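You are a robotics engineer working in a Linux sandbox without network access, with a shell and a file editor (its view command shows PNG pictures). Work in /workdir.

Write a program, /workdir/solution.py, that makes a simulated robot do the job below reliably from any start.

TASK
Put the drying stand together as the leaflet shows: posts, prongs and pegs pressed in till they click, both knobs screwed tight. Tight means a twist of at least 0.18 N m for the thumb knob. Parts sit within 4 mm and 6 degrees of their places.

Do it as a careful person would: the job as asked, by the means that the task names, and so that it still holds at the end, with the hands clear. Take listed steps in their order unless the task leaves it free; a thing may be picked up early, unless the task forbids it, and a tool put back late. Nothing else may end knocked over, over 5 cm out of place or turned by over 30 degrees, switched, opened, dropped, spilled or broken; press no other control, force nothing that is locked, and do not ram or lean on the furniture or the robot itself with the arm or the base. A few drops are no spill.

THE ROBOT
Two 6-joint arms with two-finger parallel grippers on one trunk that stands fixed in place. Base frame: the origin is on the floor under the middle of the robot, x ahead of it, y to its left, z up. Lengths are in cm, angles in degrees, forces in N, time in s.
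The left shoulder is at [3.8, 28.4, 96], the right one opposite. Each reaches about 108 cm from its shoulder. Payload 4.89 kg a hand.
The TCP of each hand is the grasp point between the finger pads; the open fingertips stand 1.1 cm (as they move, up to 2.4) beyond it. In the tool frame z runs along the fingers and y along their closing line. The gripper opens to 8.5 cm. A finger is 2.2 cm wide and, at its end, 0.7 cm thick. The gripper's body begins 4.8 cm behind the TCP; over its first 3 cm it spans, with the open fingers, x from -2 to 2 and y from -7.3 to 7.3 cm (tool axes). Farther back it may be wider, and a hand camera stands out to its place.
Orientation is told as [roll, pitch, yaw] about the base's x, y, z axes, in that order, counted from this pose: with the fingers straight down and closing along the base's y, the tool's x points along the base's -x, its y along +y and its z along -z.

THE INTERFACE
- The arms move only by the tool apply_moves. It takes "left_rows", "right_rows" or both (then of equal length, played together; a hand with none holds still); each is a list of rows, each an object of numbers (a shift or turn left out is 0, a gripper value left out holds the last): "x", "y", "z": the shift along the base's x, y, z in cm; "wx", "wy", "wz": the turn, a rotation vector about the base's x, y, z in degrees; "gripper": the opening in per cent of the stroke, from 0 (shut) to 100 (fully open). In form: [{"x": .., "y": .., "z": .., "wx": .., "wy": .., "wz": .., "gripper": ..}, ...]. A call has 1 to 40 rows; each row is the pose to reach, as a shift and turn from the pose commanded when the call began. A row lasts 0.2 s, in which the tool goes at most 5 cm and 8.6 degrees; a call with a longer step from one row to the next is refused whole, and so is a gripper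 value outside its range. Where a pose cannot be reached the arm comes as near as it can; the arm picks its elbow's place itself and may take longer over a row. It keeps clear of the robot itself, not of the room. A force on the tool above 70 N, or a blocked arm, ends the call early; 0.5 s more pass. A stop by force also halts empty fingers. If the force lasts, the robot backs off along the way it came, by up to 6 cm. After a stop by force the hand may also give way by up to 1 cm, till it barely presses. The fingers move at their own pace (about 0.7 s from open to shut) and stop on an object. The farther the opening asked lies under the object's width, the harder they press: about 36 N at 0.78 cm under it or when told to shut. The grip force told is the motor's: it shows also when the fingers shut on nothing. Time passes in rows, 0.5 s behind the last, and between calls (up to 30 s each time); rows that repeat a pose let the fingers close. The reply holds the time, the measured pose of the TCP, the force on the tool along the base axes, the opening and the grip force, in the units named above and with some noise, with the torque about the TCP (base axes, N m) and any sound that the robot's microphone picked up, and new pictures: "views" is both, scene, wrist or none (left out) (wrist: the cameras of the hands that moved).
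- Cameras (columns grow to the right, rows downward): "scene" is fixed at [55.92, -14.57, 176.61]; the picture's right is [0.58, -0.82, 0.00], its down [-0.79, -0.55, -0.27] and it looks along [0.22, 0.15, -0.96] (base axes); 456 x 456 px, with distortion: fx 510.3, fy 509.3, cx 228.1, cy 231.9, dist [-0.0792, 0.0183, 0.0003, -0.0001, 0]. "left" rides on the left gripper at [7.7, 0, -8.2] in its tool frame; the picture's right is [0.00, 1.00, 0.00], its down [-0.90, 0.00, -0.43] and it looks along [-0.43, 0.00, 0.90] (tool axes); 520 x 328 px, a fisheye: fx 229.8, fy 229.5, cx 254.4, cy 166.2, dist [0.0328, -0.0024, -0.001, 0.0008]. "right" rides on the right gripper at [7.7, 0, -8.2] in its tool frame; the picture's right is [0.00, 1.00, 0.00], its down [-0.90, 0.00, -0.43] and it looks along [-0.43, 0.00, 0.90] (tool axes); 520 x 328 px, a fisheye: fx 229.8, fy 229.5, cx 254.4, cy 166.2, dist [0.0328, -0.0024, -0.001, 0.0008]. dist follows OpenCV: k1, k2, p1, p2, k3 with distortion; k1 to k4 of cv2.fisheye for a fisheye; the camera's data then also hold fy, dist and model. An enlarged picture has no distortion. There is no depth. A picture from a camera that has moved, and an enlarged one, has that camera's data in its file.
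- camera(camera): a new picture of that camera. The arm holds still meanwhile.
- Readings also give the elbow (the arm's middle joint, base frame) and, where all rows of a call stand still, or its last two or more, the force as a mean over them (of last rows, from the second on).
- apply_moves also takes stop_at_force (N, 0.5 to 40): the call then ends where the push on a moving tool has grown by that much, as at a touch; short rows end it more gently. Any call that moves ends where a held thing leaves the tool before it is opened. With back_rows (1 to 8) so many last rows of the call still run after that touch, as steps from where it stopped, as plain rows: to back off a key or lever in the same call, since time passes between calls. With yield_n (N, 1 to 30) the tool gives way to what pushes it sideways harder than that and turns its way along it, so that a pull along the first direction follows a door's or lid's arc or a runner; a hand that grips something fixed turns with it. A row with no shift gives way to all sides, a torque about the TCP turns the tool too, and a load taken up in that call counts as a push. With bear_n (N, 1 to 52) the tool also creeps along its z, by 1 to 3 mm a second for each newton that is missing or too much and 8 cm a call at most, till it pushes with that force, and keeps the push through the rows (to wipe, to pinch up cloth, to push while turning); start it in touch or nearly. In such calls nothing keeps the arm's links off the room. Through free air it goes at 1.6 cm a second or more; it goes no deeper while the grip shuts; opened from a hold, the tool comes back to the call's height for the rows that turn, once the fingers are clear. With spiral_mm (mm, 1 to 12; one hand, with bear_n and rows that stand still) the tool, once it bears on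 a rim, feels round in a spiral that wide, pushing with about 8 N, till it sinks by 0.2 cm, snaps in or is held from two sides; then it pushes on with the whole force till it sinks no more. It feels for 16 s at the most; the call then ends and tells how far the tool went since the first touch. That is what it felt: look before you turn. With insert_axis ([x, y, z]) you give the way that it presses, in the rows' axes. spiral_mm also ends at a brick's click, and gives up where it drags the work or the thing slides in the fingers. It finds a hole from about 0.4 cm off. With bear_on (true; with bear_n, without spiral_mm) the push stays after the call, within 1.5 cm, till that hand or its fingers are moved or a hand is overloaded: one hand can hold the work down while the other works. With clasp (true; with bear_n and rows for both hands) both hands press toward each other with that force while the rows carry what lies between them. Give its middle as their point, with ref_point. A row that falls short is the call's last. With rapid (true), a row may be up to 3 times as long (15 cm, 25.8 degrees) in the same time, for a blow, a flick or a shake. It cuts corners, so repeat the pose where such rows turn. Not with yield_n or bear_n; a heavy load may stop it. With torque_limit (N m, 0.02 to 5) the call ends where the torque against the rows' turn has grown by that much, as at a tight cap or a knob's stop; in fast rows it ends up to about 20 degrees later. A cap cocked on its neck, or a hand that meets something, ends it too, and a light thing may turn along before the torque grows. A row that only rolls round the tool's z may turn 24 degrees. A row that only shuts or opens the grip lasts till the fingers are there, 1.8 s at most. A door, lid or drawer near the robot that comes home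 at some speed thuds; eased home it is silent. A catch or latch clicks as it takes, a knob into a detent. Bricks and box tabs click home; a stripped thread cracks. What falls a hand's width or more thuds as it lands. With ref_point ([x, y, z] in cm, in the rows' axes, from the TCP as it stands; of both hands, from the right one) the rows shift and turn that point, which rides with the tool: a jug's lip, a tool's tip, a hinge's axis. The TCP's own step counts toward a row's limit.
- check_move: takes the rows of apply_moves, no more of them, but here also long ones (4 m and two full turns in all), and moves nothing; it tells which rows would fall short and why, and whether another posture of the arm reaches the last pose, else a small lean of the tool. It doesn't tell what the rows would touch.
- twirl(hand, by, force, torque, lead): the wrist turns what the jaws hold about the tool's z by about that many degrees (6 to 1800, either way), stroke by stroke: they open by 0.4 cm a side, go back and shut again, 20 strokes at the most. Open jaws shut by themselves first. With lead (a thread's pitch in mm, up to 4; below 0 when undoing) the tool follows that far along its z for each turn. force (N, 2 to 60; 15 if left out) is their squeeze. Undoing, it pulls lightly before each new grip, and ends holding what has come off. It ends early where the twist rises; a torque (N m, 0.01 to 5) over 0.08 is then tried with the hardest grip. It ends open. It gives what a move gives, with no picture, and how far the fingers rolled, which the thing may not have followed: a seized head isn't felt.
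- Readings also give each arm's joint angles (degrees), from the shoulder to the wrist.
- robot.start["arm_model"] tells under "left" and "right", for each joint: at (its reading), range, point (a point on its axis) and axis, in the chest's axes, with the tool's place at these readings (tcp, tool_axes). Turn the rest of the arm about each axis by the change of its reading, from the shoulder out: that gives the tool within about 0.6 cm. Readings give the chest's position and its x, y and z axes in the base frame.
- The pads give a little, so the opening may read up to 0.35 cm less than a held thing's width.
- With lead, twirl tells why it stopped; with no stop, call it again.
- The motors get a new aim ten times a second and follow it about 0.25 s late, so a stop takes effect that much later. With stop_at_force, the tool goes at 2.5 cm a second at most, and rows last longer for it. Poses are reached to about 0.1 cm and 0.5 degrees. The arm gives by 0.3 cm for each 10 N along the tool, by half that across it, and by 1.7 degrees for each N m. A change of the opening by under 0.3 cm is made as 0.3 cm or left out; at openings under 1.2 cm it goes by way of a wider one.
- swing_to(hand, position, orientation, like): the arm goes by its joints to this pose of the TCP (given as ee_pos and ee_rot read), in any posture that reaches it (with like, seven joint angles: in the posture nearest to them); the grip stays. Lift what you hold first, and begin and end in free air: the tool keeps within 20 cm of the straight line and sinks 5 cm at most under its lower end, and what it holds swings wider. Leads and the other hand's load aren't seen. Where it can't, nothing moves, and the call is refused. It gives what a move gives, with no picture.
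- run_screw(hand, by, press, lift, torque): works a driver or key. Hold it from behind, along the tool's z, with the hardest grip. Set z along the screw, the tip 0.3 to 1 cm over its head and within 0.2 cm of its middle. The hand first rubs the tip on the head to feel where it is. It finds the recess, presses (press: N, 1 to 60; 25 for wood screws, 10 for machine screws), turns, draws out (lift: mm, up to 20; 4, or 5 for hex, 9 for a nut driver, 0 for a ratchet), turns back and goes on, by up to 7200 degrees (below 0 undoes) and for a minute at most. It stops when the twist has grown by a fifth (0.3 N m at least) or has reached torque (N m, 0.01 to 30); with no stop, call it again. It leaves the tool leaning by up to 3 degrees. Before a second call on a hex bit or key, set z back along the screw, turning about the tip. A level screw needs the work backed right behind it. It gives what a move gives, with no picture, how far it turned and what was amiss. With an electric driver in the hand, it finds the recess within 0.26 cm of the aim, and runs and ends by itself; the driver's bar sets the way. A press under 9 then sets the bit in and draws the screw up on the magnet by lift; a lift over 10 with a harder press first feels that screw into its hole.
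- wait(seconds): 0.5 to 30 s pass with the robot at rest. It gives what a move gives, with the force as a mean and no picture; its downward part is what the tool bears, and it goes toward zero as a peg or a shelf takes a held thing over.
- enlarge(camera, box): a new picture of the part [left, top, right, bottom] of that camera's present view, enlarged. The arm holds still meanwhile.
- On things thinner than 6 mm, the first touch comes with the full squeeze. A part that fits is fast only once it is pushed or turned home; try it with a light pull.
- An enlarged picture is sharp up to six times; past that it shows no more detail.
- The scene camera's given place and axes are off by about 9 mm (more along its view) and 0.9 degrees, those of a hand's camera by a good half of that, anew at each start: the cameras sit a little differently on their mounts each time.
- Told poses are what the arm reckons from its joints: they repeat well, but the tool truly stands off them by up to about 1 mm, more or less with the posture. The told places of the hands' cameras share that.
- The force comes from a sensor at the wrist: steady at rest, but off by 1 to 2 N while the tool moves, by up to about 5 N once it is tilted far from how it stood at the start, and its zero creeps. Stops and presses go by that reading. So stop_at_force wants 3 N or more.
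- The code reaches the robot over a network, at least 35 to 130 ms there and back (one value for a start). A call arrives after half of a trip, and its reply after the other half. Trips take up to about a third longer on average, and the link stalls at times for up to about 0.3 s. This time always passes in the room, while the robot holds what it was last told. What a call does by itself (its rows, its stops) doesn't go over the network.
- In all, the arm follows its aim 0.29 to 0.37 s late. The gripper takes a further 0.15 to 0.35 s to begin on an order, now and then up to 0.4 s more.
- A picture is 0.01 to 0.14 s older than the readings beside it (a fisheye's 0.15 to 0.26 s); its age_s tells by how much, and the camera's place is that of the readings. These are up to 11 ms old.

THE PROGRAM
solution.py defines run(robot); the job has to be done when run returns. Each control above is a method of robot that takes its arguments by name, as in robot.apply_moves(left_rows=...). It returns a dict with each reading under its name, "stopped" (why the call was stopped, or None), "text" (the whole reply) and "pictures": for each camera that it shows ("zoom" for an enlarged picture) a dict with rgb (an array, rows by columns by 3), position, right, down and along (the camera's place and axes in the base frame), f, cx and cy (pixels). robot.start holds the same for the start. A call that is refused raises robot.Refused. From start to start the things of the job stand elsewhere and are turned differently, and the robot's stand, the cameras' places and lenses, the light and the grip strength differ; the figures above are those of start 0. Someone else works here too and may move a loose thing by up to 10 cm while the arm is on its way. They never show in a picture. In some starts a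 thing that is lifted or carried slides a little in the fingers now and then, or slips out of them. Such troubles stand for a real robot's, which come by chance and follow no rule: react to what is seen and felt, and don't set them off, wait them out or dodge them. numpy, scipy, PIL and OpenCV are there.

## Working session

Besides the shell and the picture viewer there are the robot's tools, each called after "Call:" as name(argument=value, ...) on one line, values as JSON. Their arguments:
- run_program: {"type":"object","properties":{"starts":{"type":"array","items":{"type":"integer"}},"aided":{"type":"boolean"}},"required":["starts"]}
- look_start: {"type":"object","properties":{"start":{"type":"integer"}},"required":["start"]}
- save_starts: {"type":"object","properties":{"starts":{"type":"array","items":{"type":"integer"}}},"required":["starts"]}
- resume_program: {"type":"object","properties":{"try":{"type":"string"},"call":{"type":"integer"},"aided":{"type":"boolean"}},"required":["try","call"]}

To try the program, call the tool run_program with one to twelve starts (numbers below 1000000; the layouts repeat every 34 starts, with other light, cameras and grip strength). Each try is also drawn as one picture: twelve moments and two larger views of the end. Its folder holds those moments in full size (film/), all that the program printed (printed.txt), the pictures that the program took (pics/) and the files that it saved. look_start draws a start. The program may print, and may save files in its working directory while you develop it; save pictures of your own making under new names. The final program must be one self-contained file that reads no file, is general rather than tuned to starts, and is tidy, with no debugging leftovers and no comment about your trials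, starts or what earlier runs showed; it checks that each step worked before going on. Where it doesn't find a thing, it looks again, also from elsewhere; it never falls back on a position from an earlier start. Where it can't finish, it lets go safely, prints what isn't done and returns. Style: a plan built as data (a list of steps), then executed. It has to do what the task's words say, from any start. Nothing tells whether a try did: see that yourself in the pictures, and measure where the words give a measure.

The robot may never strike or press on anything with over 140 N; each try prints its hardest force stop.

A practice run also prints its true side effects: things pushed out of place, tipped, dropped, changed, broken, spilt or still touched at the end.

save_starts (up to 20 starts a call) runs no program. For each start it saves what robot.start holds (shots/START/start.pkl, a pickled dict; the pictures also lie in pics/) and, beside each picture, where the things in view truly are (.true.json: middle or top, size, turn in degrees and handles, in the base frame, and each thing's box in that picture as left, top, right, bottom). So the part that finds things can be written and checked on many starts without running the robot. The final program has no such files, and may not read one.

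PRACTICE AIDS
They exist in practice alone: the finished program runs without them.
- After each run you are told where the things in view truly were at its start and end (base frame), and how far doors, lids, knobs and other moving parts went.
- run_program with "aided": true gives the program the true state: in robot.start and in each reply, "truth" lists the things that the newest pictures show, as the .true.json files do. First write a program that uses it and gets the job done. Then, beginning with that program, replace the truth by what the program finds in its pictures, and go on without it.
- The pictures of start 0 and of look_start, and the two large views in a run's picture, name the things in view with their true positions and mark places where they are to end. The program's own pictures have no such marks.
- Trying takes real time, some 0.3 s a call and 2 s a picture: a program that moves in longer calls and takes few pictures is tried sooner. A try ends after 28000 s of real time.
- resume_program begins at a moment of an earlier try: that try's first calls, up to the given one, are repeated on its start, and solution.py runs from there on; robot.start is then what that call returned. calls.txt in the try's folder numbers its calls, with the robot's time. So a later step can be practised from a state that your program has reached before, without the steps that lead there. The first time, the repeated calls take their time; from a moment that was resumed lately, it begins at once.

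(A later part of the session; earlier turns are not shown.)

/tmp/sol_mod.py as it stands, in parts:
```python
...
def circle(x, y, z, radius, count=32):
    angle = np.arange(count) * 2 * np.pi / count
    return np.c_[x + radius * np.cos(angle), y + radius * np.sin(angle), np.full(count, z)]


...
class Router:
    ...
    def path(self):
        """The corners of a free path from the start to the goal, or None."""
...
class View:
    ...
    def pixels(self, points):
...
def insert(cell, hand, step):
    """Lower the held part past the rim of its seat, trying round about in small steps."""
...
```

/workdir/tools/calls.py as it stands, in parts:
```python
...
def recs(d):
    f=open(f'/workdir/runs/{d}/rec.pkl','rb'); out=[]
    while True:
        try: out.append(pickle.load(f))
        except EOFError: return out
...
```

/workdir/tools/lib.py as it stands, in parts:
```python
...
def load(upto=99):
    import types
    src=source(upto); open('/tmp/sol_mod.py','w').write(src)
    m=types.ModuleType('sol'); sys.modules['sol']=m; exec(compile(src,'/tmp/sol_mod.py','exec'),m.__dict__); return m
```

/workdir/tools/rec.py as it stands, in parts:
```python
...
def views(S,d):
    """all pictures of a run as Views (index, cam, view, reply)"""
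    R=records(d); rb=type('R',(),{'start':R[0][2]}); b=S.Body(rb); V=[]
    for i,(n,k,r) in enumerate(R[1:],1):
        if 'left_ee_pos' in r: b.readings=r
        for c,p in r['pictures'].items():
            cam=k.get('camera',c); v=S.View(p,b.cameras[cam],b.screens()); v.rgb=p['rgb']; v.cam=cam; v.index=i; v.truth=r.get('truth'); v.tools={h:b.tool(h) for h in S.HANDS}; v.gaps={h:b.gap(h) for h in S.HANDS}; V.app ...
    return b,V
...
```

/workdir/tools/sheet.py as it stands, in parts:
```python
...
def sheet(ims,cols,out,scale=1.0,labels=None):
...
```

```bash
cd /workdir; cat src/90_plan.py src/dev_rec.py; cat tools/st.py tools/build.sh tools/lg.sh; ls tools runs
```

```text
# ---------------------------------------------------------------------------- the job

TRIES = 6


@dataclass
class Step:
    """One part to fit: its place and its foot's height on the base, and how high it meets a rim.

    bring gets the held part into that place; fasten finishes the work on it and lets go.
    """
    name: str
    shape: Shape
    spot: tuple
    height: float
    rim: float
    bring: Callable
    fasten: Callable

    @property
    def seat(self):
        return pose((*self.spot, self.height))

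    def goal(self, base):
        above = 1.6 if self.shape in (RAIL, HOLDER) else 2.3
        return Goal(base.pose @ self.seat, self.rim + above, is_screwed=self.shape is KNOB)


def make_plan():
    """The leaflet's steps, in its order."""
    post_foot, pin_foot = BASE_TOP - SOCKET_DEPTH, BASE_TOP - PIN_LENGTH
    rail_foot = post_foot + POST_HEIGHT
    stages = [(POST, SOCKETS, post_foot, SOCKET_DEPTH, insert, press_home),
              (RAIL, [np.mean(SOCKETS, axis=0)], rail_foot, RAIL_HEIGHT + LANDING, insert, leave),
              (KNOB, SOCKETS, rail_foot + RAIL_HEIGHT, LANDING, start_thread, screw_down),
              (PRONG, PRONG_HOLES, pin_foot, PIN_LENGTH, insert, press_home),
              (PEG, PEG_HOLES, pin_foot, PIN_LENGTH, insert, press_home),
              (HOLDER, [RING], BASE_TOP, RING_HEIGHT, insert, leave)]
    return [Step(f"{shape.name} {number}" if len(spots) > 1 else shape.name, shape, spot, *rest)
            for shape, spots, *rest in stages for number, spot in enumerate(spots, 1)]


def recover(cell):
    """Write off a part that has left the fingers, and let go of one that is in its seat."""
    for hand, part in list(cell.held.items()):
        cell.body.relax(hand)
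        if not holds(cell, hand):
            cell.forget(cell.held.pop(hand))
        elif part.seat is not None:
            let_go(cell, hand)


def attempt(cell, step):
    """Fit one part, and see that it sits."""
    recover(cell)
    take_stock(cell, step)
    cell.body.sound = None
    if not cell.in_seat(step):
        step.bring(cell, fetch(cell, step), step)
    part = cell.in_seat(step)
    cell.follow_base()
    step.fasten(cell, part, step)
    part.seat = step.seat
    cell.follow_base()
    nearest = min(HANDS, key=cell.is_parked)
    if not (seen_in_seat(cell, step, [cell.body.look(nearest)], 0.4)
            or seen_in_seat(cell, step, cell.views_of(part.middle, 22, AROUND), 0.4)):
        cell.forget(part)
        raise Trouble(f"the {part.shape.name} does not sit in its place")


def clear_away(cell):
    """Put back what a hand still holds, and take both hands out of the way."""
    recover(cell)
    for hand in list(cell.held):
        set_down(cell, hand, cell.taken_from)
    cell.park()


def persist(action, *arguments):
    """Try an action till it works; gives the last trouble if it never does."""
    for _ in range(TRIES):
        try:
            return action(*arguments)
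        except Trouble as trouble:
            last = trouble
    return last


def run(robot):
    cell, plan = Cell(robot), make_plan()
    for hand in HANDS:
        cell.body.grip(hand, opening(POST))
    for index, step in enumerate(plan):
        trouble = persist(attempt, cell, step)
        if trouble:
            print(f"Not done: {', '.join(left.name for left in plan[index:])} ({trouble}).")
            break
    else:
        print("The drying stand is put together.")
    trouble = persist(clear_away, cell)
    if trouble:
        print(f"The hands could not be cleared away: {trouble}.")


# ---- development recorder
import pickle as _pk, time as _tm, traceback as _tb, sys as _sys
class _Rec:
    def __init__(s, robot):
        s._r = robot; s.start = robot.start; s.Refused = robot.Refused; s.n = -1; s.t = 0; s.truth = []
        s._put('start', {}, robot.start)
    def _put(s, name, k, r):
        r = dict(r); r['pictures'] = {c: {**p, 'rgb': cv2.imencode('.jpg', p['rgb'], [1, 98, cv2.IMWRITE_JPEG_SAMPLING_FACTOR, cv2.IMWRITE_JPEG_SAMPLING_FACTOR_444])[1]} for c, p in (r.get('pictures') or {}).items()}
        with open('rec.pkl', 'wb' if name == 'start' else 'ab') as f: _pk.dump((name, k, r), f)
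        s.n += 1; s.t = r.get('time', s.t); s.truth = r.get('truth') if r['pictures'] else s.truth
        if r.get('heard') or (r.get('stopped') and 'as was asked' not in r['stopped']): L('!!', r.get('heard'), r.get('stopped'))
    def __getattr__(s, name):
        def call(**k):
            r = getattr(s._r, name)(**k); s._put(name, k, r); return r
        return call
def _f(x):
    if isinstance(x, Thing): return '%s(%.2f,%.2f,%.2f y%.1f t%.1f)' % (x.shape.name, *x.pose[:3, 3], heading(x.pose), lean(x.pose))
    if isinstance(x, (np.ndarray, list, tuple)): return '[' + ' '.join(map(_f, x)) + ']'
    if isinstance(x, (float, np.floating)): return '%.2f' % x
    return str(x)
def L(*a):
    with open('log.txt', 'a') as f: f.write('%d t%.0f ' % (REC.n, REC.t) + ' '.join(map(_f, a)) + '\n')
def _true(t):
    c = [o for o in REC.truth or [] if o['name'].endswith(t.shape.name)]
    if not c: return ''
    o = min(c, key=lambda o: length(t.middle[:2] - o['centre'][:2])); return 'T%s z%.1f y%d t%d' % (o['centre'], o['foot_top_z'][0], o['yaw'], o['tilt'])
def _wrap(name, after=None, before=None):
    f = globals()[name]
    def g(*a, **k):
        x = before and before(*a, **k); r = f(*a, **k)
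        if after: after(r, x, *a, **k)
        return r
    globals()[name] = g
def _snap(cell, tag):
    st = dict(things=[(next(k for k, v in globals().items() if v is t.shape), t.pose, t.grip, t.seat) for t in cell.things], held={h: cell.things.index(p) for h, p in cell.held.items() if p in cell.things},
              cams={k: (c.mount, c.grey) for k, c in cell.body.cameras.items()}, aim=dict(cell.body.aim), n=REC.n, tag=tag, t=REC.t, tools={h: cell.body.tool(h) for h in HANDS})
    with open('state.pkl', 'ab') as f: _pk.dump(st, f)
_SH = []
_wrap('refine', lambda r, x, *a, **k: _SH.extend(r.values()))
_wrap('attempt', None, lambda cell, step: (L('==', step.name), _snap(cell, step.name)))
_wrap('review', lambda r, x, cell: L(' review', [t.shape.name for t in cell.things]))
_wrap('find', lambda r, x, cell, shape: L('found', r, _true(r), 'q', _SH[-5:]))
_wrap('measure', lambda r, x, part, *a: L(' measure', part, '->', r))
_wrap('plan_transfer', lambda r, t, part, *a: L(' plan', part.shape.name, r and (r.hand, r.cost, 'tilt', lean(r.grip @ TOOL_DOWN), r.grip[:3, 3]), '%.1fs' % (_tm.process_time() - t)), lambda *a: _tm.process_time())
_wrap('is_gone', lambda r, n, t, *a: len(_SH) > n and _SH[-1] < .4 and L('  gone?', t.shape.name, _SH[-1]), lambda *a: len(_SH))
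_AG = []
_wrap('agreement', lambda r, x, *a: _AG.append(r))
_wrap('refit_load', lambda r, g, cell, h, v: L('  load', 'a', [_AG.pop(0) for _ in list(_AG)], 'dfoot', (inverse(g[0] @ inverse(cell.held[h].grip)) )[:3, 3], 'rot', turn_between(np.eye(4), inverse(g[0] @ inverse(cell.held[h].grip))) , cell.held[h], _true(cell.held[h]), 'gap', cell.body.gap(h)), lambda cell, h, v: (_snap(cell, 'load'), (cell.held[h].grip, _SH[-1]))[1])
_wrap('line_up', lambda r, x, cell, h, step: L('  lined', 'q', _SH[-2:], cell.base, 'sweep', r[0].sweep, 'turn', turn_between(cell.carried(h).pose, r[1])))
_wrap('lower', lambda r, x, cell, h, p, lowest, f: L('  down', f, '->', r, 'lat', (cell.carried(h).pose[:3, 3] - p)[:2], 'F', cell.body.force(h) - cell.body.idle[h]))
_wrap('stroke', lambda r, x, b, h, axis, angle, *a, **k: angle > 0 and L('   stroke', angle, r, 'z', b.tool(h)[2, 3], 'F', b.force(h) - b.idle[h], 'tw', twist(b, h, axis), 'gap', b.gap(h)))
_wrap('tighten', lambda r, x, b, h, axis, sweep, idle: L('   tighten', r, 'idle', idle))
_wrap('close_on', lambda r, x, cell, t: t.part.shape is not KNOB and L('  grip', cell.body.readings[t.hand + '_grasp_force'], cell.body.gap(t.hand)))
_wrap('reach_for', lambda r, x, cell, t, v: L('  reach', t.hand, t.part, _true(t.part), 'q', _SH[-2:], 'sweep', v.sweep))
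_wrap('confirm_board', lambda r, x, *a: L('  board', _SH[-16:]))
_wrap('is_fast', lambda r, x, *a: L('  fast', r))
_wrap('seen_in_seat', lambda r, x, cell, step, v, g: L('  sits', r, _SH[-1], r and _true(r), cell.base, _true(cell.base)))
_push = Body.bear_more
def _p(s, h, force):
    r = _push(s, h, force)
    L('   more', force, 'z', s.tool(h)[2, 3], 'F', s.force(h) - s.idle[h])
    return r
Body.bear_more = _p
_ti = Trouble.__init__
def _t(s, *a): _ti(s, *a); L('TROUBLE', *a); _TR.append('%d:%s' % (REC.t, a[0][:50]))
Trouble.__init__ = _t; _TR = []
_run = run; TRIES = 3
def _restore(robot):
    import glob
    for p in sorted(glob.glob('/workdir/runs/*/state.pkl'))[::-1]:
        with open(p, 'rb') as f:
            while True:
                try: st = _pk.load(f)
                except Exception: break
                if abs(st.get('t', -9) - robot.start['time']) < 3 and st['tag'] != 'load' and all(length(np.array(robot.start[h + '_ee_pos']) - st['tools'][h][:3, 3]) < .3 for h in HANDS):
                    cell = Cell(robot); cell.things = [Thing(globals()[n], *r) for n, *r in st['things']]
                    cell.held = {h: cell.things[i] for h, i in st['held'].items()}; cell.body.aim = st['aim']
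                    for k, (m, g) in st['cams'].items(): cell.body.cameras[k].mount, cell.body.cameras[k].grey = m, g
                    cell.scene = cell.body.look('scene') if cell.things else None
                    L('resumed', p, st['n'], st['tag']); return cell, st['tag']
def _resume(robot):
    cell, tag = _restore(robot); plan = make_plan()
    plan = plan[[s.name for s in plan].index(tag):]
    if 'experiment' in globals(): return experiment(cell, plan)
    globals()['Cell'] = lambda r: cell; globals()['make_plan'] = lambda: plan
    _run(robot)
def run(robot):
    global REC
    REC = _Rec(robot); t = _tm.time(), _tm.process_time()
    try: _resume(REC) if robot.start.get('time', 0) > 1 else _run(REC)
    except Exception: L(_tb.format_exc()); print(_tb.format_exc()[-400:])
    print(_TR[:8], 'wall %.0f cpu %.0f' % (_tm.time() - t[0], _tm.process_time() - t[1]))
from rec import *
import pickle
def states(d):
    out=[]
    with open(d+'/state.pkl','rb') as f:
        while True:
            try: out.append(pickle.load(f))
            except EOFError: return out
def things_of(S,st): return [S.Thing(getattr(S,n),p,g,s) for n,p,g,s in st['things']]
def setup(S,d,n):
    """body, views and things as at the last snapshot up to call n"""
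    d='/workdir/runs/'+d
    st=[s for s in states(d) if s['n']<=n][-1]
    b,V=views(S,d)
    for k,(m,g) in st['cams'].items(): b.cameras[k].mount=m.copy()
    return b,V,things_of(S,st),st
def F(S,x): return '%s(%.2f,%.2f,%.2f y%.1f t%.1f)' % (x.shape.name, *x.pose[:3, 3], S.heading(x.pose), S.lean(x.pose))
#!/bin/bash
# build.sh [dev]
cd /workdir; cat src/[0-9]*.py > solution.py; [ "$1" = dev ] && cat src/dev_rec.py >> solution.py; python -c "import ast;ast.parse(open('/workdir/solution.py').read())"; python -m pyflakes solution.py 2>/dev/null | head; wc -l solution.py
#!/bin/bash
# lg.sh RUN from to : log lines between two calls
awk -v a=$2 -v b=$3 '$1>=a && $1<=b' /workdir/runs/$1/log.txt | grep -v "plan .* None" | cut -c1-${4:-190}
runs:
003_start0
004_start0
005_start0
006_start0
007_start0
008_start0
009_start0
010_start0
011_start0
012_start0
013_start0
014_start0
014_start1
015_start1
015_start10
015_start13
015_start15
015_start17
015_start2
015_start22
015_start4
015_start6
015_start8
016_start35
016_start38
016_start42
016_start44
016_start47
016_start51
017_start0
017_start2
017_start8
018_start0
018_start13
018_start2
018_start8
019_start0
020_start0
020_start10
020_start17
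020_start8
021_start1
021_start10
021_start12
021_start13
021_start15
021_start2
021_start3
021_start4
021_start5
021_start6
021_start7
021_start9

tools:
ba_base.py
build.sh
calls.py
colstat.py
conv.py
ed.py
fake.py
layouts.py
lg.sh
lib.py
moves.py
pr.sh
reach.py
rec.py
sheet.py
st.py
t1.py
t10.py
t11.py
t12.py
t13.py
t14.py
t15.py
t16.py
t17.py
t18.py
t19.py
t2.py
t20.py
t21.py
t22.py
t23.py
t24.py
t25.py
t26.py
t27.py
t3.py
t4.py
t5.py
t6.py
t7.py
t8.py
t9.py
vis0.py
```

```bash
cd /workdir; cat tools/rec.py tools/ed.py tools/t19.py tools/t26.py tools/reach.py tools/calls.py; cat tools/fake.py | head -60
```

```text
from lib import *
import pickle,cv2,numpy as np
from sheet import sheet
def records(d):
    out=[]
    with open(d+'/rec.pkl','rb') as f:
        while True:
            try: n,k,r=pickle.load(f)
            except EOFError: return out
            for p in r['pictures'].values(): p['rgb']=cv2.imdecode(p['rgb'],1)
            out.append((n,k,r))
def views(S,d):
    """all pictures of a run as Views (index, cam, view, reply)"""
    R=records(d); rb=type('R',(),{'start':R[0][2]}); b=S.Body(rb); V=[]
    for i,(n,k,r) in enumerate(R[1:],1):
        if 'left_ee_pos' in r: b.readings=r
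        for c,p in r['pictures'].items():
            cam=k.get('camera',c); v=S.View(p,b.cameras[cam],b.screens()); v.rgb=p['rgb']; v.cam=cam; v.index=i; v.truth=r.get('truth'); v.tools={h:b.tool(h) for h in S.HANDS}; v.gaps={h:b.gap(h) for h in S.HANDS}; V.append(v)
    return b,V
def overlay(S,v,things,only=None,scale=1,col=(255,0,255),crop=None):
    im=cv2.resize(v.rgb,None,fx=scale,fy=scale,interpolation=cv2.INTER_CUBIC); U=[]
    for t in only or things:
        far=S.length(t.middle-v.eye)
        e=S.visible_outline(t,v,things,max(5*far/v.focal[0]/scale,t.shape.girth/200))
        if len(e):
            u=(v.pixels(S.place(t.pose,e.points))+.5)*scale-.5; U.append(u)
            for x,y in u: cv2.circle(im,(int(round(x)),int(round(y))),0,col,-1)
    if crop and U:
        c=np.vstack(U); c=((c.min(0)+c.max(0))/2).astype(int); x=max(0,min(c[0]-crop//2,im.shape[1]-crop)); y=max(0,min(c[1]-crop//2,im.shape[0]-crop)); im=im[y:y+crop,x:x+crop]
    return im
def sub(path, old, new):
    path='/workdir/src/'+path; s=open(path).read(); assert s.count(old)==1,(path,s.count(old),old); open(path,'w').write(s.replace(old,new))
def between(path,a,b,new):
    path='/workdir/src/'+path; s=open(path).read(); i=s.index(a); j=s.index(b,i) if b else len(s); open(path,'w').write(s[:i]+new+s[j:])
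from st import *
import re
S=load(); globals().update({k:v for k,v in vars(S).items() if not k.startswith('__')})
data=[]
for s in (2,3,4,6,9,10,12,13):
    run='021_start%d'%s
    L=open('/workdir/runs/%s/log.txt'%run).read().split('\n')
    k=[i for i,l in enumerate(L) if '== holder' in l][0]
    n=int([l for l in L[k:] if ' lined ' in l][0].split()[0])
    b,V,W,st=setup(S,run,n)
    h,i=next(iter(st['held'].items())); p=W[i]; base=[t for t in W if t.shape is BASE][0]
    wide,close=[v for v in V if v.index<=st['n']][-2:]
    p.pose=wide.tools[h]@inverse(p.grip)
    refine({base:sliding(base,.2,.3)},[wide],W,FINE)
    data.append((s,close,base,p,W))
def edges_for(x,view,base,W):
    cx,cy,R,h,r=x
    sh=Shape('ring',[lathe([(3.5,R),(3.5+h-.12,R),(3.5+h,R-.12)],'cream',cx,cy)])
    e=outline(sh,base.pose,view.eye,.1)
    out=[e]
    eye=place(inverse(base.pose),view.eye); d=unit(eye[:2]-(cx,cy))
    for z,sg in ((3.5+h,1),(3.5,-1)):
        c=circle(cx,cy,z,r,120); t=trace(c,lambda p:UP,.1,20,'cream'); t.outward*=-1
        # keep the part that bounds the visible floor
        other=3.5+h if z==3.5 else 3.5
        q=t.points+(eye-t.points)*((other-z)/(eye[2]-z))
        out.append(t[length(q[:,:2]-(cx,cy))<r])
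    e=Edges(*map(np.concatenate,zip(*(vars(k).values() for k in out))))
    return e
x=np.array([13.25,-3,3.2,.7,2.85])
def model(x,e,x0):
    P=e.points.copy(); rad=P[:,:2]-x0[:2]; rr=length(rad); inner=rr<x0[4]+.02
    P[:,:2]=x[:2]+unit(rad)*(rr+np.where(inner,x[4]-x0[4],x[2]-x0[2]))[:,None]
    P[:,2]+=np.where(P[:,2]>3.52,x[3]-x0[3],0); return P
for reach in (.3,.2,.12,.08,.05):
    obs=[]
    for s,v,base,p,W in data:
        e=edges_for(x,v,base,W); e=e[v.shows(place(base.pose,e.points),[so for t in W if t is not base for so in t.solids])]
        seen,nr,fit=measure_edges(v,base.pose,e,reach); obs.append((v,base,e,seen,nr,fit))
    def res(y):
        return np.concatenate([np.sqrt(fit)*((v.pixels(place(base.pose,model(y[:5]+np.r_[y[5+2*j:7+2*j],0,0,0],e,x)))-seen)*nr).sum(1) for j,(v,base,e,seen,nr,fit) in enumerate(obs)]+[y[5:]*100])
    y=least_squares(res,np.r_[x,np.zeros(2*len(obs))],loss='cauchy').x; x=y[:5]; print(x.round(3),np.mean([o[5].mean() for o in obs]).round(2))
print(y[5:].reshape(-1,2).round(2))
ims=[]
for j,(v,base,e,seen,nr,fit) in enumerate(obs):
    im=np.clip(v.rgb*1.3,0,255).astype(np.uint8)
    for u,f in zip(v.pixels(place(base.pose,e.points+np.r_[y[5+2*j:7+2*j],0])),fit): cv2.circle(im,(int(round(u[0])),int(round(u[1]))),1,(0,255,0) if f>.3 else (255,0,0),-1)
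    ims.append(im[:400])
sheet(ims,4,'/workdir/pics/sheet.png',.75)
from st import *
S=load(); globals().update({k:v for k,v in vars(S).items() if not k.startswith('__')})
ims=[]
for s in (1,2,3,4,5,6,7,9,10,12,13,15):
    b,V=views(S,'/workdir/runs/021_start%d'%s)
    v=V[0]; t=[o for o in v.truth if 'holder' in o['name']][0]
    u=v.pixels(np.array(t['centre'])).astype(int)
    ims.append(cv2.resize(v.rgb[u[1]-45:u[1]+45,u[0]-45:u[0]+45],None,fx=4,fy=4,interpolation=cv2.INTER_CUBIC))
sheet(ims,4,'/workdir/pics/sheet.png',1)
from lib import *; from layouts import truth,start
import time
S=load(90); globals().update({k:v for k,v in S.__dict__.items() if k[:2]!="__"})
def world(s):
    W=[]
    sh={'base':BASE,'rail':RAIL,'holder':HOLDER,'post':POST,'knob':KNOB,'prong':PRONG,'peg':PEG}
    for t in truth(s):
        for k,v in sh.items():
            if t['name'].endswith(k):
                c=t['centre']; z=t['foot_top_z'][0]
                if t['tilt']>60: v=RAIL_ON_EDGE
                elif t['tilt']: z=max(z,75 if v is RAIL else 74.8)
                W.append(Thing(v,pose((c[0],c[1],z),(0,0,t['yaw']))))
    p=max((t for t in W if t.shape is POST),key=lambda t:t.pose[1,3])
    by=p.pose[1,3]-12.5
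    W.append(Thing(BOARD,pose((p.pose[0,3]-5.2,by,74),(0,0,-90))))
    W.append(Thing(LEAFLET,pose((101,by+20,74),(0,0,-80))))
    return W
if __name__=='__main__':
  for s in map(int,sys.argv[1:]):
    W=world(s); B=[t for t in W if t.shape is BASE][0]; out=[]; t0=time.time()
    for step in make_plan():
        goal=step.goal(B); sol=lambda p:ROOM+[x for t in W if t is not p for x in t.solids]
        parts=[t for t in W if t.shape.name==step.shape.name and t.seat is None]
        ways=[w for w in (plan_transfer(p,goal,sol(p)) for p in parts if p.shape is step.shape) if w]; tag=''
        if not ways: ways=[w for w in (plan_relay(p,goal,sol(p)) for p in parts) if w]; tag='RELAY'
        if ways:
            w=min(ways,key=lambda w:w.cost); part=w.part; v=w.goal.visit(w.hand,part.shape,w.grip,sol(part))
            out.append('%s%s:%s%d(%.1f)%s'%(tag,step.name[:2],w.hand[0],round(lean(w.grip@TOOL_DOWN)),w.cost,v.sweep or ''))
        else: out.append(step.name+':**NONE**'); part=parts[0]
        part.pose=goal.frame; part.seat=step.seat; part.shape=step.shape
    print(s,' '.join(out),'%.0fs'%(time.time()-t0),flush=True)
import sys,pickle,numpy as np
def recs(d):
    f=open(f'/workdir/runs/{d}/rec.pkl','rb'); out=[]
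    while True:
        try: out.append(pickle.load(f))
        except EOFError: return out
if __name__=='__main__':
    R=recs(sys.argv[1]); a,b=int(sys.argv[2]),int(sys.argv[3])
    for i in range(a,b+1):
        n,k,r=R[i]
        h='left' if 'left_rows' in k else 'right' if 'right_rows' in k else k.get('hand')
        if not h: print(i,n,k); continue
        rows=k.get(h+'_rows',[{}]); o={x:y for x,y in k.items() if 'rows' not in x}
        print(i,'t%.1f'%r['time'],h[0],len(rows),{x:round(y,2) for x,y in rows[-1].items() if abs(y)>0.005},o,'P',r[h+'_ee_pos'],'R',r[h+'_ee_rot'],'F',r[h+'_contact_force'],r.get(h+'_mean force',''),'T',r[h+'_ft_torque'],'g',r[h+'_finger_gap'],r.get('heard',''),(r['stopped'] or '')[:60])
"""kinematic stand-in for quick smoke tests"""
from lib import *; from layouts import truth,start
import numpy as np
from scipy.spatial.transform import Rotation as Rot
class Fake:
    class Refused(Exception): pass
    def __init__(s,n):
        s.start=start(n); s.st=dict(s.start); s.n=n; s.t=0
    def apply_moves(s,**k):
        for h in('left','right'):
            rows=k.get(h+'_rows')
            if not rows: continue
            P=np.array([[0,0,0]]+[[r.get(a,0) for a in 'xyz'] for r in rows]); W=Rot.from_rotvec([[0,0,0]]+[[r.get('w'+a,0) for a in 'xyz'] for r in rows],degrees=True)
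            assert len(rows)<=40 and np.linalg.norm(np.diff(P,axis=0),axis=1).max()<=5 and np.degrees((W[1:]*W[:-1].inv()).magnitude()).max()<8.6
            s.st[h+'_ee_pos']=list(s.st[h+'_ee_pos']+P[-1]); s.st[h+'_ee_rot']=list((W[-1]*Rot.from_euler('xyz',s.st[h+'_ee_rot'],degrees=True)).as_euler('xyz',degrees=True))
            s.t+=.2*len(rows)+.5; print('   move',h,len(rows),np.round(s.st[h+'_ee_pos']),np.round(s.st[h+'_ee_rot']),round(s.t))
        return dict(s.st,pictures={})
    def camera(s,camera): return dict(pictures={camera:s.start['pictures'][camera]},truth=truth(s.n))
    def enlarge(s,camera,box): return dict(pictures={'zoom':s.start['pictures'][camera]})
if __name__=='__main__':
    os.chdir('/tmp'); g={'__name__':'__main__'}; exec(compile(open('/workdir/solution.py').read(),'/workdir/solution.py','exec'),g); g['run'](Fake(int(sys.argv[1])))
```

```bash
cd /workdir; cp -r src src_ctx6; tools/lg.sh 021_start3 0 330 170 | head -150
```

```text
2 t4 == post 1
5 t9  review []
22 t46 found base(81.37,27.95,74.00 y-90.8 t0.0) T[81.3, 27.8, 76.1] z74.0 y-91 t0 q [0.53 0.41 0.42 0.91 0.88]
26 t59   board [0.11 0.73 0.78 0.88 0.92 0.89 0.89 0.87 0.94 0.79 0.86 0.91 0.98 0.99 0.95 0.96]
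26 t59 found board(82.67,-6.31,74.00 y-89.9 t0.0) T[82.5, -6.5, 75.3] z74.0 y-90 t0 q [0.91 0.98 0.99 0.95 0.96]
32 t79  measure rail(76.46,-6.38,75.19 y90.1 t0.0) -> [0.65 rail(76.20,-6.34,75.80 y90.0 t0.0)]
32 t79 found rail(76.20,-6.34,75.80 y90.0 t0.0) T[76.2, -6.5, 76.4] z75.8 y-90 t0 q [0.65 0.22 0.69 0.69 0.69]
38 t92  measure holder(81.51,3.51,74.84 y0.2 t0.2) -> [0.73 holder(81.51,3.77,74.43 y-5.1 t1.2)]
38 t92 found holder(81.51,3.77,74.43 y-5.1 t1.2) T[81.3, 3.5, 79.2] z74.8 y180 t0 q [0.68 0.56 0.73 0.46 0.43]
44 t103  measure knob(69.43,-10.58,74.78 y0.0 t0.0) -> [0.75 knob(69.28,-10.62,74.00 y-11.8 t0.0)]
44 t103 found knob(69.28,-10.62,74.00 y-11.8 t0.0) T[69.2, -10.8, 75.0] z74.0 y60 t0 q [0.46 0.43 0.96 0.91 0.75]
50 t115  measure knob(69.39,-10.56,74.78 y-0.0 t0.0) -> [0.87 knob(69.38,-10.54,73.84 y-8.4 t4.7)]
56 t126  measure knob(65.56,-5.04,74.76 y0.0 t0.0) -> [0.71 knob(65.43,-5.06,74.00 y1.2 t0.0)]
56 t126 found knob(65.43,-5.06,74.00 y1.2 t0.0) T[65.3, -5.2, 75.0] z74.0 y-4 t0 q [0.76 0.87 0.87 0.83 0.71]
56 t126  plan post [left 0.60 tilt 22.00 [-0.21 0.00 15.72]] 0.1s
56 t126  plan post [left 0.91 tilt 22.00 [-0.21 0.00 15.72]] 0.1s
63 t141   reach left post(87.68,6.20,74.80 y-89.9 t0.0) T[87.7, 6.0, 84.3] z74.8 y-90 t0 q [0.89 0.95] sweep 0.00
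64 t143   grip 26.10 1.80
66 t146   load a [0.86 0.91 0.93] dfoot [-0.14 -0.00 0.02] rot [-0.22 0.53 -0.00] post(87.72,6.09,77.97 y-89.8 t0.6) T[87.7, 6.0, 87.5] z78.0 y-90 t0 gap 1.80
69 t150   load a [0.87 0.86 0.87] dfoot [-0.19 -0.09 -0.05] rot [-0.13 0.78 -0.01] post(85.95,16.04,79.84 y-0.7 t0.8) T[85.9, 15.9, 89.3] z79.8 y-1 t1 gap 1.80
76 t160   lined q [0.89 0.78] base(81.35,27.98,74.00 y-90.8 t0.0) sweep 0.00 turn [0.02 0.00 -0.02]
79 t170   down 4.00 -> 0.22 lat [0.04 -0.02] F [-0.16 -0.30 1.36]
80 t171    more 7 z 90.70 F [-0.95 -0.21 7.35]
81 t172    more 3.50 z 90.69 F [-1.05 -0.16 9.31]
82 t173    more 3.50 z 90.68 F [-1.09 -0.06 12.39]
83 t175 !! snap None
83 t175    more 3.50 z 90.54 F [-2.21 -0.10 14.48]
87 t181   sits post(85.79,15.88,74.78 y-91.1 t0.4) 0.98 T[85.7, 15.7, 84.3] z74.8 y-1 t0 base(81.35,27.98,74.00 y-90.8 t0.0) T[81.3, 27.8, 76.1] z74.0 y-91 t0
87 t181 == post 2
87 t181  plan post [left 0.25 tilt 22.00 [-0.21 0.00 15.72]] 0.0s
93 t190   reach left post(87.69,1.02,74.80 y0.1 t0.0) T[87.7, 1.0, 84.3] z74.8 y-90 t0 q [0.91 0.92] sweep 0.00
94 t192   grip 25.50 1.80
96 t195   load a [0.84 0.83 0.95] dfoot [-0.37 -0.03 0.51] rot [0.00 2.00 -0.00] post(88.09,1.13,77.40 y0.2 t2.1) T[87.7, 1.0, 87.5] z78.0 y-90 t0 gap 1.80
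99 t199   load a [0.88 0.95 0.86] dfoot [0.20 -0.02 -0.60] rot [-0.07 -0.35 -0.03] post(85.90,40.01,80.33 y-0.8 t0.5) T[86.1, 39.9, 89.8] z80.3 y-91 t2 gap 1.80
102 t201   load a [0.96 0.96 0.96] dfoot [-0.02 -0.01 -0.01] rot [-0.03 0.03 -0.04] post(86.16,39.89,79.76 y-0.8 t0.3) T[86.2, 39.9, 89.2] z79.7 y-91 t2 gap 1.80
103 t203   lined q [0.64 0.92] base(81.30,27.91,74.00 y-90.8 t0.0) sweep 0.00 turn [0.18 0.17 -0.00]
106 t212   down 4.00 -> 0.16 lat [0.06 -0.03] F [0.47 -0.31 1.84]
107 t214    more 7 z 90.57 F [-0.37 -0.34 7.69]
108 t215    more 3.50 z 90.57 F [-0.58 -0.39 9.80]
109 t216    more 3.50 z 90.55 F [-0.65 -0.44 13.19]
110 t217 !! snap None
110 t217    more 3.50 z 90.45 F [-1.93 -0.61 15.13]
114 t224   sits post(86.07,39.85,74.83 y-91.0 t0.6) 0.93 T[86.1, 39.7, 84.3] z74.8 y-91 t0 base(81.30,27.91,74.00 y-90.8 t0.0) T[81.3, 27.8, 76.1] z74.0 y-91 t0
114 t224 == rail
114 t224  plan rail [left 0.86 tilt 0.00 [-5.00 0.00 2.12]] 0.1s
117 t231   gone? peg 0.37
117 t231   gone? peg 0.25
120 t236   reach left rail(76.30,-6.40,75.80 y89.9 t0.0) T[76.2, -6.5, 76.4] z75.8 y-90 t0 q [0.70 0.65] sweep 0.00
121 t237   grip 26.20 2.20
123 t240   load a [0.74 0.74 0.75] dfoot [0.11 0.07 -0.05] rot [0.01 0.61 -0.16] rail(76.38,-6.53,79.01 y90.1 t0.5) T[76.3, -6.5, 79.6] z79.0 y-90 t0 gap 2.20
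126 t245   load a [0.54 0.54 0.54] dfoot [-0.01 0.02 -0.00] rot [0.00 -0.16 0.03] rail(85.86,27.83,95.32 y89.4 t0.1) T[85.8, 27.8, 95.9] z95.2 y-90 t0 gap 2.20
127 t247   lined q [0.51 0.88] base(81.38,27.98,74.00 y-90.6 t0.0) sweep 0.00 turn [-0.05 0.01 -0.04]
130 t252   down 4.00 -> 1.91 lat [-0.03 -0.03] F [0.29 -1.19 0.19]
133 t259   down 4.00 -> 0.87 lat [0.01 -0.04] F [0.59 -1.59 -0.01]
134 t259   load a [0.75 0.75 0.76] dfoot [0.04 0.00 -0.01] rot [-0.00 0.32 0.05] rail(85.99,27.85,92.69 y89.4 t0.3) T[85.9, 27.9, 93.3] z92.6 y-91 t0 gap 2.20
135 t263 TROUBLE the rail has caught on one side
135 t263 == rail
139 t265   load a [0.64 0.64 0.56] dfoot [0.09 0.03 0.07] rot [-0.00 -0.86 0.20] rail(86.04,27.84,95.39 y89.2 t1.0) T[85.9, 27.9, 95.9] z94.9 y-91 t2 gap 2.20
144 t272   lined q [0.46 0.87] base(81.39,28.00,74.00 y-90.6 t0.0) sweep 0.00 turn [-0.11 0.11 0.01]
147 t277   down 4.00 -> 2.03 lat [0.01 0.01] F [0.41 -0.62 1.56]
150 t282   down 4.00 -> 2.05 lat [-0.05 -0.00] F [0.01 -0.42 1.16]
153 t288   down 4.00 -> 2.05 lat [0.02 0.01] F [0.11 -0.22 1.26]
156 t293   down 4.00 -> 1.97 lat [0.03 -0.01] F [0.21 -0.92 1.86]
159 t298   down 4.00 -> 2.05 lat [-0.01 0.03] F [0.11 -0.02 0.96]
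162 t303   down 4.00 -> 2.04 lat [0.03 -0.01] F [0.01 0.28 1.76]
165 t308   down 4.00 -> 2.03 lat [-0.01 -0.04] F [-0.09 0.38 1.36]
168 t316   down 4.00 -> 0.03 lat [0.01 0.03] F [0.21 0.08 1.86]
169 t316   load a [0.86 0.86 0.86] dfoot [-0.08 0.01 -0.01] rot [0.00 0.26 0.05] rail(86.01,27.82,91.84 y89.3 t0.7) T[85.9, 27.8, 92.4] z91.8 y-91 t0 gap 2.20
173 t323   sits rail(85.99,27.84,91.80 y-90.7 t1.1) 0.73 T[85.9, 27.8, 92.4] z91.8 y-91 t0 base(81.39,28.00,74.00 y-90.6 t0.0) T[81.3, 27.8, 76.1] z74.0 y-91 t0
173 t323 == knob 1
173 t323  plan knob [left 2.39 tilt 0.00 [0.00 0.00 2.72]] 0.5s
173 t323  plan knob [left 2.39 tilt 0.00 [0.00 0.00 2.72]] 0.5s
179 t336   reach left knob(65.29,-5.12,74.00 y-28.8 t0.0) T[65.3, -5.2, 75.0] z74.0 y-4 t0 q [0.82 0.87] sweep 0.00
182 t340   load a [0.86 0.87] dfoot [0.02 -0.01 0.02] rot [0.01 -0.05 0.00] knob(65.32,-5.09,77.19 y-28.9 t0.2) T[65.4, -5.2, 78.3] z77.3 y-4 t0 gap 2.96
185 t347   load a [0.64 0.68] dfoot [-0.06 0.11 0.07] rot [0.03 -0.06 0.01] knob(85.88,16.05,96.04 y159.4 t0.1) T[85.8, 15.9, 97.2] z96.2 y-176 t0 gap 2.96
186 t349   lined q [0.60 0.89] base(81.36,27.95,74.00 y-90.8 t0.0) sweep 270 turn [0.06 -0.02 -0.16]
189 t354   down 4.00 -> 0.63 lat [-0.03 -0.01] F [0.02 0.03 1.53]
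192 t359   down 4.00 -> 0.80 lat [0.03 -0.08] F [0.52 0.73 0.73]
193 t360    more 3.27 z 96.45 F [1.31 -1.33 3.85]
194 t363    stroke 40 40 z 96.43 F [1.92 -1.87 4.03] tw 0.03 gap 2.96
196 t366    more -6 z 96.43 F [0.83 0.04 -6.19]
197 t367    more 6 z 96.43 F [0.58 0.24 -1.40]
197 t367   fast True
198 t370    stroke 50 50 z 96.41 F [1.42 -2.37 -0.47] tw 0.02 gap 2.96
203 t381  plan knob [left 1.94 tilt 0.00 [0.00 0.00 2.72]] 0.2s
209 t388   reach left knob(85.88,15.88,93.75 y159.2 t0.0) T[85.7, 15.7, 94.7] z93.7 y96 t0 q [0.82 0.92] sweep 270
212 t392    more 4.04 z 96.49 F [-0.65 -2.76 4.31]
213 t400    stroke 270 270 z 96.40 F [-3.74 1.00 5.77] tw 0.03 gap 2.96
218 t421    stroke 270 270 z 96.33 F [-2.04 -0.90 -0.23] tw 0.01 gap 2.96
223 t442    stroke 270 270 z 96.28 F [0.56 -0.30 1.97] tw 0.04 gap 2.96
228 t463    stroke 270 270 z 96.20 F [3.26 0.50 -0.93] tw 0.04 gap 2.96
233 t483    stroke 270 270 z 96.08 F [-1.54 -3.00 -0.23] tw 0.03 gap 2.96
238 t503    stroke 270 270 z 95.94 F [-1.34 -2.50 -0.83] tw 0.03 gap 2.92
243 t523    stroke 270 270 z 95.83 F [-2.64 -0.80 -0.73] tw 0.03 gap 2.96
248 t540    stroke 110.80 110.80 z 95.80 F [3.46 -1.90 -0.73] tw 0.04 gap 2.92
249 t541    more 8.00 z 95.78 F [3.03 -0.98 5.05]
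250 t543    more 8.00 z 95.59 F [3.23 -1.26 12.05]
251 t544    more 1.95 z 95.59 F [2.23 0.20 12.21]
252 t545    more 1.79 z 95.59 F [3.20 -1.20 14.09]
253 t547    stroke 8 8 z 95.59 F [0.86 0.90 13.67] tw 0.03 gap 2.84
254 t548    stroke 8 8 z 95.58 F [1.96 -0.30 13.57] tw 0.03 gap 2.84
255 t550    stroke 8 8 z 95.58 F [2.56 -1.00 13.47] tw 0.05 gap 2.84
256 t552    stroke 8 8 z 95.58 F [2.76 -1.20 13.17] tw 0.04 gap 2.84
257 t553    stroke 8 8 z 95.56 F [0.16 -1.00 13.17] tw 0.04 gap 2.84
258 t555    stroke 8 8 z 95.56 F [0.56 -1.00 13.97] tw 0.05 gap 2.84
259 t557    stroke 8 8 z 95.57 F [2.16 -1.30 13.17] tw 0.03 gap 2.84
260 t558    stroke 8 8 z 95.57 F [1.66 -0.20 13.47] tw 0.05 gap 2.84
261 t560    stroke 8 8 z 95.55 F [0.06 -1.30 14.07] tw 0.06 gap 2.84
262 t562    stroke 8 8 z 95.53 F [-0.04 -1.30 13.97] tw 0.13 gap 2.84
263 t563    stroke 3 3 z 95.53 F [0.06 -1.50 13.47] tw 0.12 gap 2.84
264 t565    stroke 8 8 z 95.50 F [0.26 -1.10 13.27] tw 0.26 gap 2.88
265 t566    stroke 3 3 z 95.50 F [0.56 -1.60 12.07] tw 0.28 gap 2.88
266 t568    tighten [93.40 True] idle 0.01
273 t583   sits knob(86.06,15.87,93.15 y-90.6 t0.4) 0.86 T[85.9, 15.8, 94.0] z93.0 y172 t0 base(81.36,27.95,74.00 y-90.8 t0.0) T[81.4, 27.8, 76.1] z74.0 y-90 t0
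273 t583 == knob 2
273 t583  plan knob [left 2.32 tilt 0.00 [0.00 0.00 2.72]] 0.4s
279 t596   reach left knob(69.20,-10.67,74.00 y-31.8 t0.0) T[69.2, -10.8, 75.0] z74.0 y60 t0 q [0.88 0.89] sweep 0.00
282 t601   load a [0.83 0.86] dfoot [0.06 -0.01 0.03] rot [0.01 -0.05 -0.00] knob(69.17,-10.67,77.15 y-31.5 t0.2) T[69.2, -10.7, 78.2] z77.2 y60 t0 gap 3.00
285 t610   load a [0.69 0.68] dfoot [-0.09 0.14 0.08] rot [0.03 0.05 0.01] knob(86.07,39.95,95.97 y169.3 t0.1) T[86.0, 39.8, 97.1] z96.1 y-99 t0 gap 3.00
286 t611   lined q [0.63 0.96] base(81.42,27.93,74.00 y-90.5 t0.0) sweep 270 turn [0.08 0.08 0.21]
289 t617   down 4.00 -> 0.62 lat [-0.01 -0.01] F [-0.28 0.04 0.53]
292 t622   down 4.00 -> 0.82 lat [0.07 -0.07] F [0.22 0.44 1.03]
293 t623    more 2.97 z 96.49 F [-0.08 0.36 3.94]
294 t625    stroke 40 40 z 96.48 F [0.92 -0.76 4.03] tw 0.04 gap 3.00
296 t628    more -6 z 96.49 F [0.42 1.12 -6.60]
297 t629    more 6 z 96.48 F [0.12 0.63 -2.03]
297 t629   fast True
298 t632    stroke 50 50 z 96.46 F [1.32 -2.76 0.13] tw 0.03 gap 3.00
303 t643  plan knob [left 1.88 tilt 0.00 [0.00 0.00 2.72]] 0.2s
309 t650   reach left knob(86.19,39.91,93.75 y169.5 t0.0) T[86.1, 39.8, 94.8] z93.7 y171 t0 q [0.76 0.90] sweep 270
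312 t655    more 3.91 z 96.41 F [-1.99 -3.40 3.33]
313 t663    stroke 270 270 z 96.35 F [-4.24 0.04 4.06] tw -0.00 gap 2.88
318 t684    stroke 270 270 z 96.21 F [-1.44 2.14 -0.54] tw 0.02 gap 3.00
323 t704    stroke 270 270 z 96.10 F [-0.04 -0.06 0.46] tw 0.05 gap 2.88
328 t724    stroke 270 270 z 96.02 F [-1.04 -0.76 -0.54] tw 0.05 gap 3.00
```

```bash
cd /workdir; cat > tools/t28.py <<'E'
from calls import recs
import sys,re,numpy as np
for s in (2,3,4,5,6,9,10,12,13,15):
    run='021_start%d'%s; R=recs(run)
    for l in open('/workdir/runs/%s/log.txt'%run):
        if 'tighten' in l and 'True' in l:
            n=int(l.split()[0]); h='left' if 'left_rows' in R[n][1] else 'right'
            print(s,n,l.split()[-1],' | '.join('%.2f y%.1f %s'%(R[i][2][h+'_ft_torque'][2],R[i][2][h+'_ee_rot'][2],R[i][2].get('heard','') or '') for i in range(n-2,n+3)))
E
python tools/t28.py; python - <<'E'
import sys; sys.path.insert(0,'/workdir/tools')
from calls import recs
import collections
c=collections.Counter()
for s in (1,2,3,4,5,6,7,9,10,12,13,15):
    for n,k,r in recs('021_start%d'%s):
        if r.get('heard'): c[n,str(r['heard'])]+=1
print(c)
R=recs('021_start3'); print([k for n,k,r in R if n=='camera'][0], [list(r) for n,k,r in R if n=='camera'][0], [list(r) for n,k,r in R if n=='enlarge'][0])
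E
```

```text
2 433 -0.02 0.29 y40.9  | 0.32 y38.1  | 0.02 y38.0  | 0.04 y38.0  | -0.03 y38.0 
2 531 0.00 0.26 y-28.3  | 0.32 y-31.0  | 0.02 y-31.1  | 0.05 y-31.1  | 0.01 y-31.1 
3 266 0.01 0.26 y-42.4  | 0.28 y-45.0  | -0.07 y-45.2  | -0.12 y-45.0  | -0.01 y-44.9 
3 366 0.00 0.38 y-47.6  | 0.44 y-50.4  | 0.04 y-50.6  | 0.00 y-50.6  | 0.00 y-50.6 
4 248 0.02 0.32 y-9.7  | 0.40 y-12.4  | 0.12 y-12.5  | 0.10 y-12.5  | 0.02 y-12.0 
4 384 0.03 0.53 y-65.2  | 0.39 y-68.3  | 0.15 y-68.4  | 0.08 y-68.4  | 0.04 y-67.9 
6 341 0.01 0.35 y46.5  | 0.41 y43.3  | 0.04 y43.2  | 0.04 y43.3  | 0.02 y43.3 
6 442 0.02 0.34 y-39.5  | 0.40 y-42.1  | 0.02 y-42.2  | 0.08 y-42.2  | 0.02 y-42.2 
9 233 -0.01 0.25 y-35.6  | 0.32 y-38.7  | 0.08 y-38.8  | -0.02 y-38.3 pop | 0.00 y-38.3 
9 360 -0.01 0.25 y-19.5  | 0.29 y-22.7  | 0.07 y-22.8  | -0.14 y-22.7  | 0.01 y-22.7 
10 553 0.07 0.37 y-67.1  | 0.35 y-69.6  | 0.02 y-69.8  | 0.06 y-69.7  | 0.02 y-69.7 
10 938 0.01 0.41 y38.5  | 0.43 y35.5  | 0.01 y35.5  | 0.05 y35.5  | 0.02 y35.5 
12 228 0.02 0.29 y-29.7  | 0.37 y-32.4  | 0.12 y-32.5  | 0.09 y-32.4  | 0.02 y-32.4 
12 327 0.03 0.37 y-27.7  | 0.30 y-30.7  | 0.13 y-30.9  | -0.25 y-30.7  | 0.02 y-30.7 
13 279 0.00 0.32 y-60.3  | 0.36 y-63.3  | -0.01 y-63.4  | 0.03 y-63.3  | 0.00 y-63.3 
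13 498 0.04 0.30 y80.8  | 0.30 y77.8  | 0.00 y77.7  | 0.04 y77.7  | 0.03 y77.7 
Counter({('apply_moves', 'snap'): 60, ('apply_moves', 'pop'): 5, ('apply_moves', 'thud'): 1})
{'camera': 'scene'} ['stopped', 'text', 'taken', 'truth', 'pictures'] ['stopped', 'text', '4.61 times; it has an f, cx and cy of its own', 'truth', 'pictures']
```

```bash
cd /workdir; cat > tools/t29.py <<'E'
from st import *
S=load(); globals().update({k:v for k,v in vars(S).items() if not k.startswith('__')})
ims=[]
for s in (1,7,10,13):
    b,V=views(S,'/workdir/runs/021_start%d'%s)
    v=V[0]; im=v.rgb.copy()
    for x in range(60,121,10):
        for y in range(-60,71,10):
            u=v.pixels(np.array([x,y,74.])).astype(int); cv2.circle(im,tuple(map(int,u)),1,(255,0,0) if x==70 or y==0 else (0,255,0),-1)
    ims.append(im)
sheet(ims,2,'/workdir/pics/sheet.png',1.2)
E
cat tools/lib.py; python tools/t29.py
```

```text
import glob,sys,os
sys.path.insert(0,'/workdir/tools')
def source(upto=99):
    return ''.join(open(f).read() for f in sorted(glob.glob('/workdir/src/[0-9]*.py')) if int(os.path.basename(f)[:2])<=upto)
def load(upto=99):
    import types
    src=source(upto); open('/tmp/sol_mod.py','w').write(src)
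    m=types.ModuleType('sol'); sys.modules['sol']=m; exec(compile(src,'/tmp/sol_mod.py','exec'),m.__dict__); return m
```

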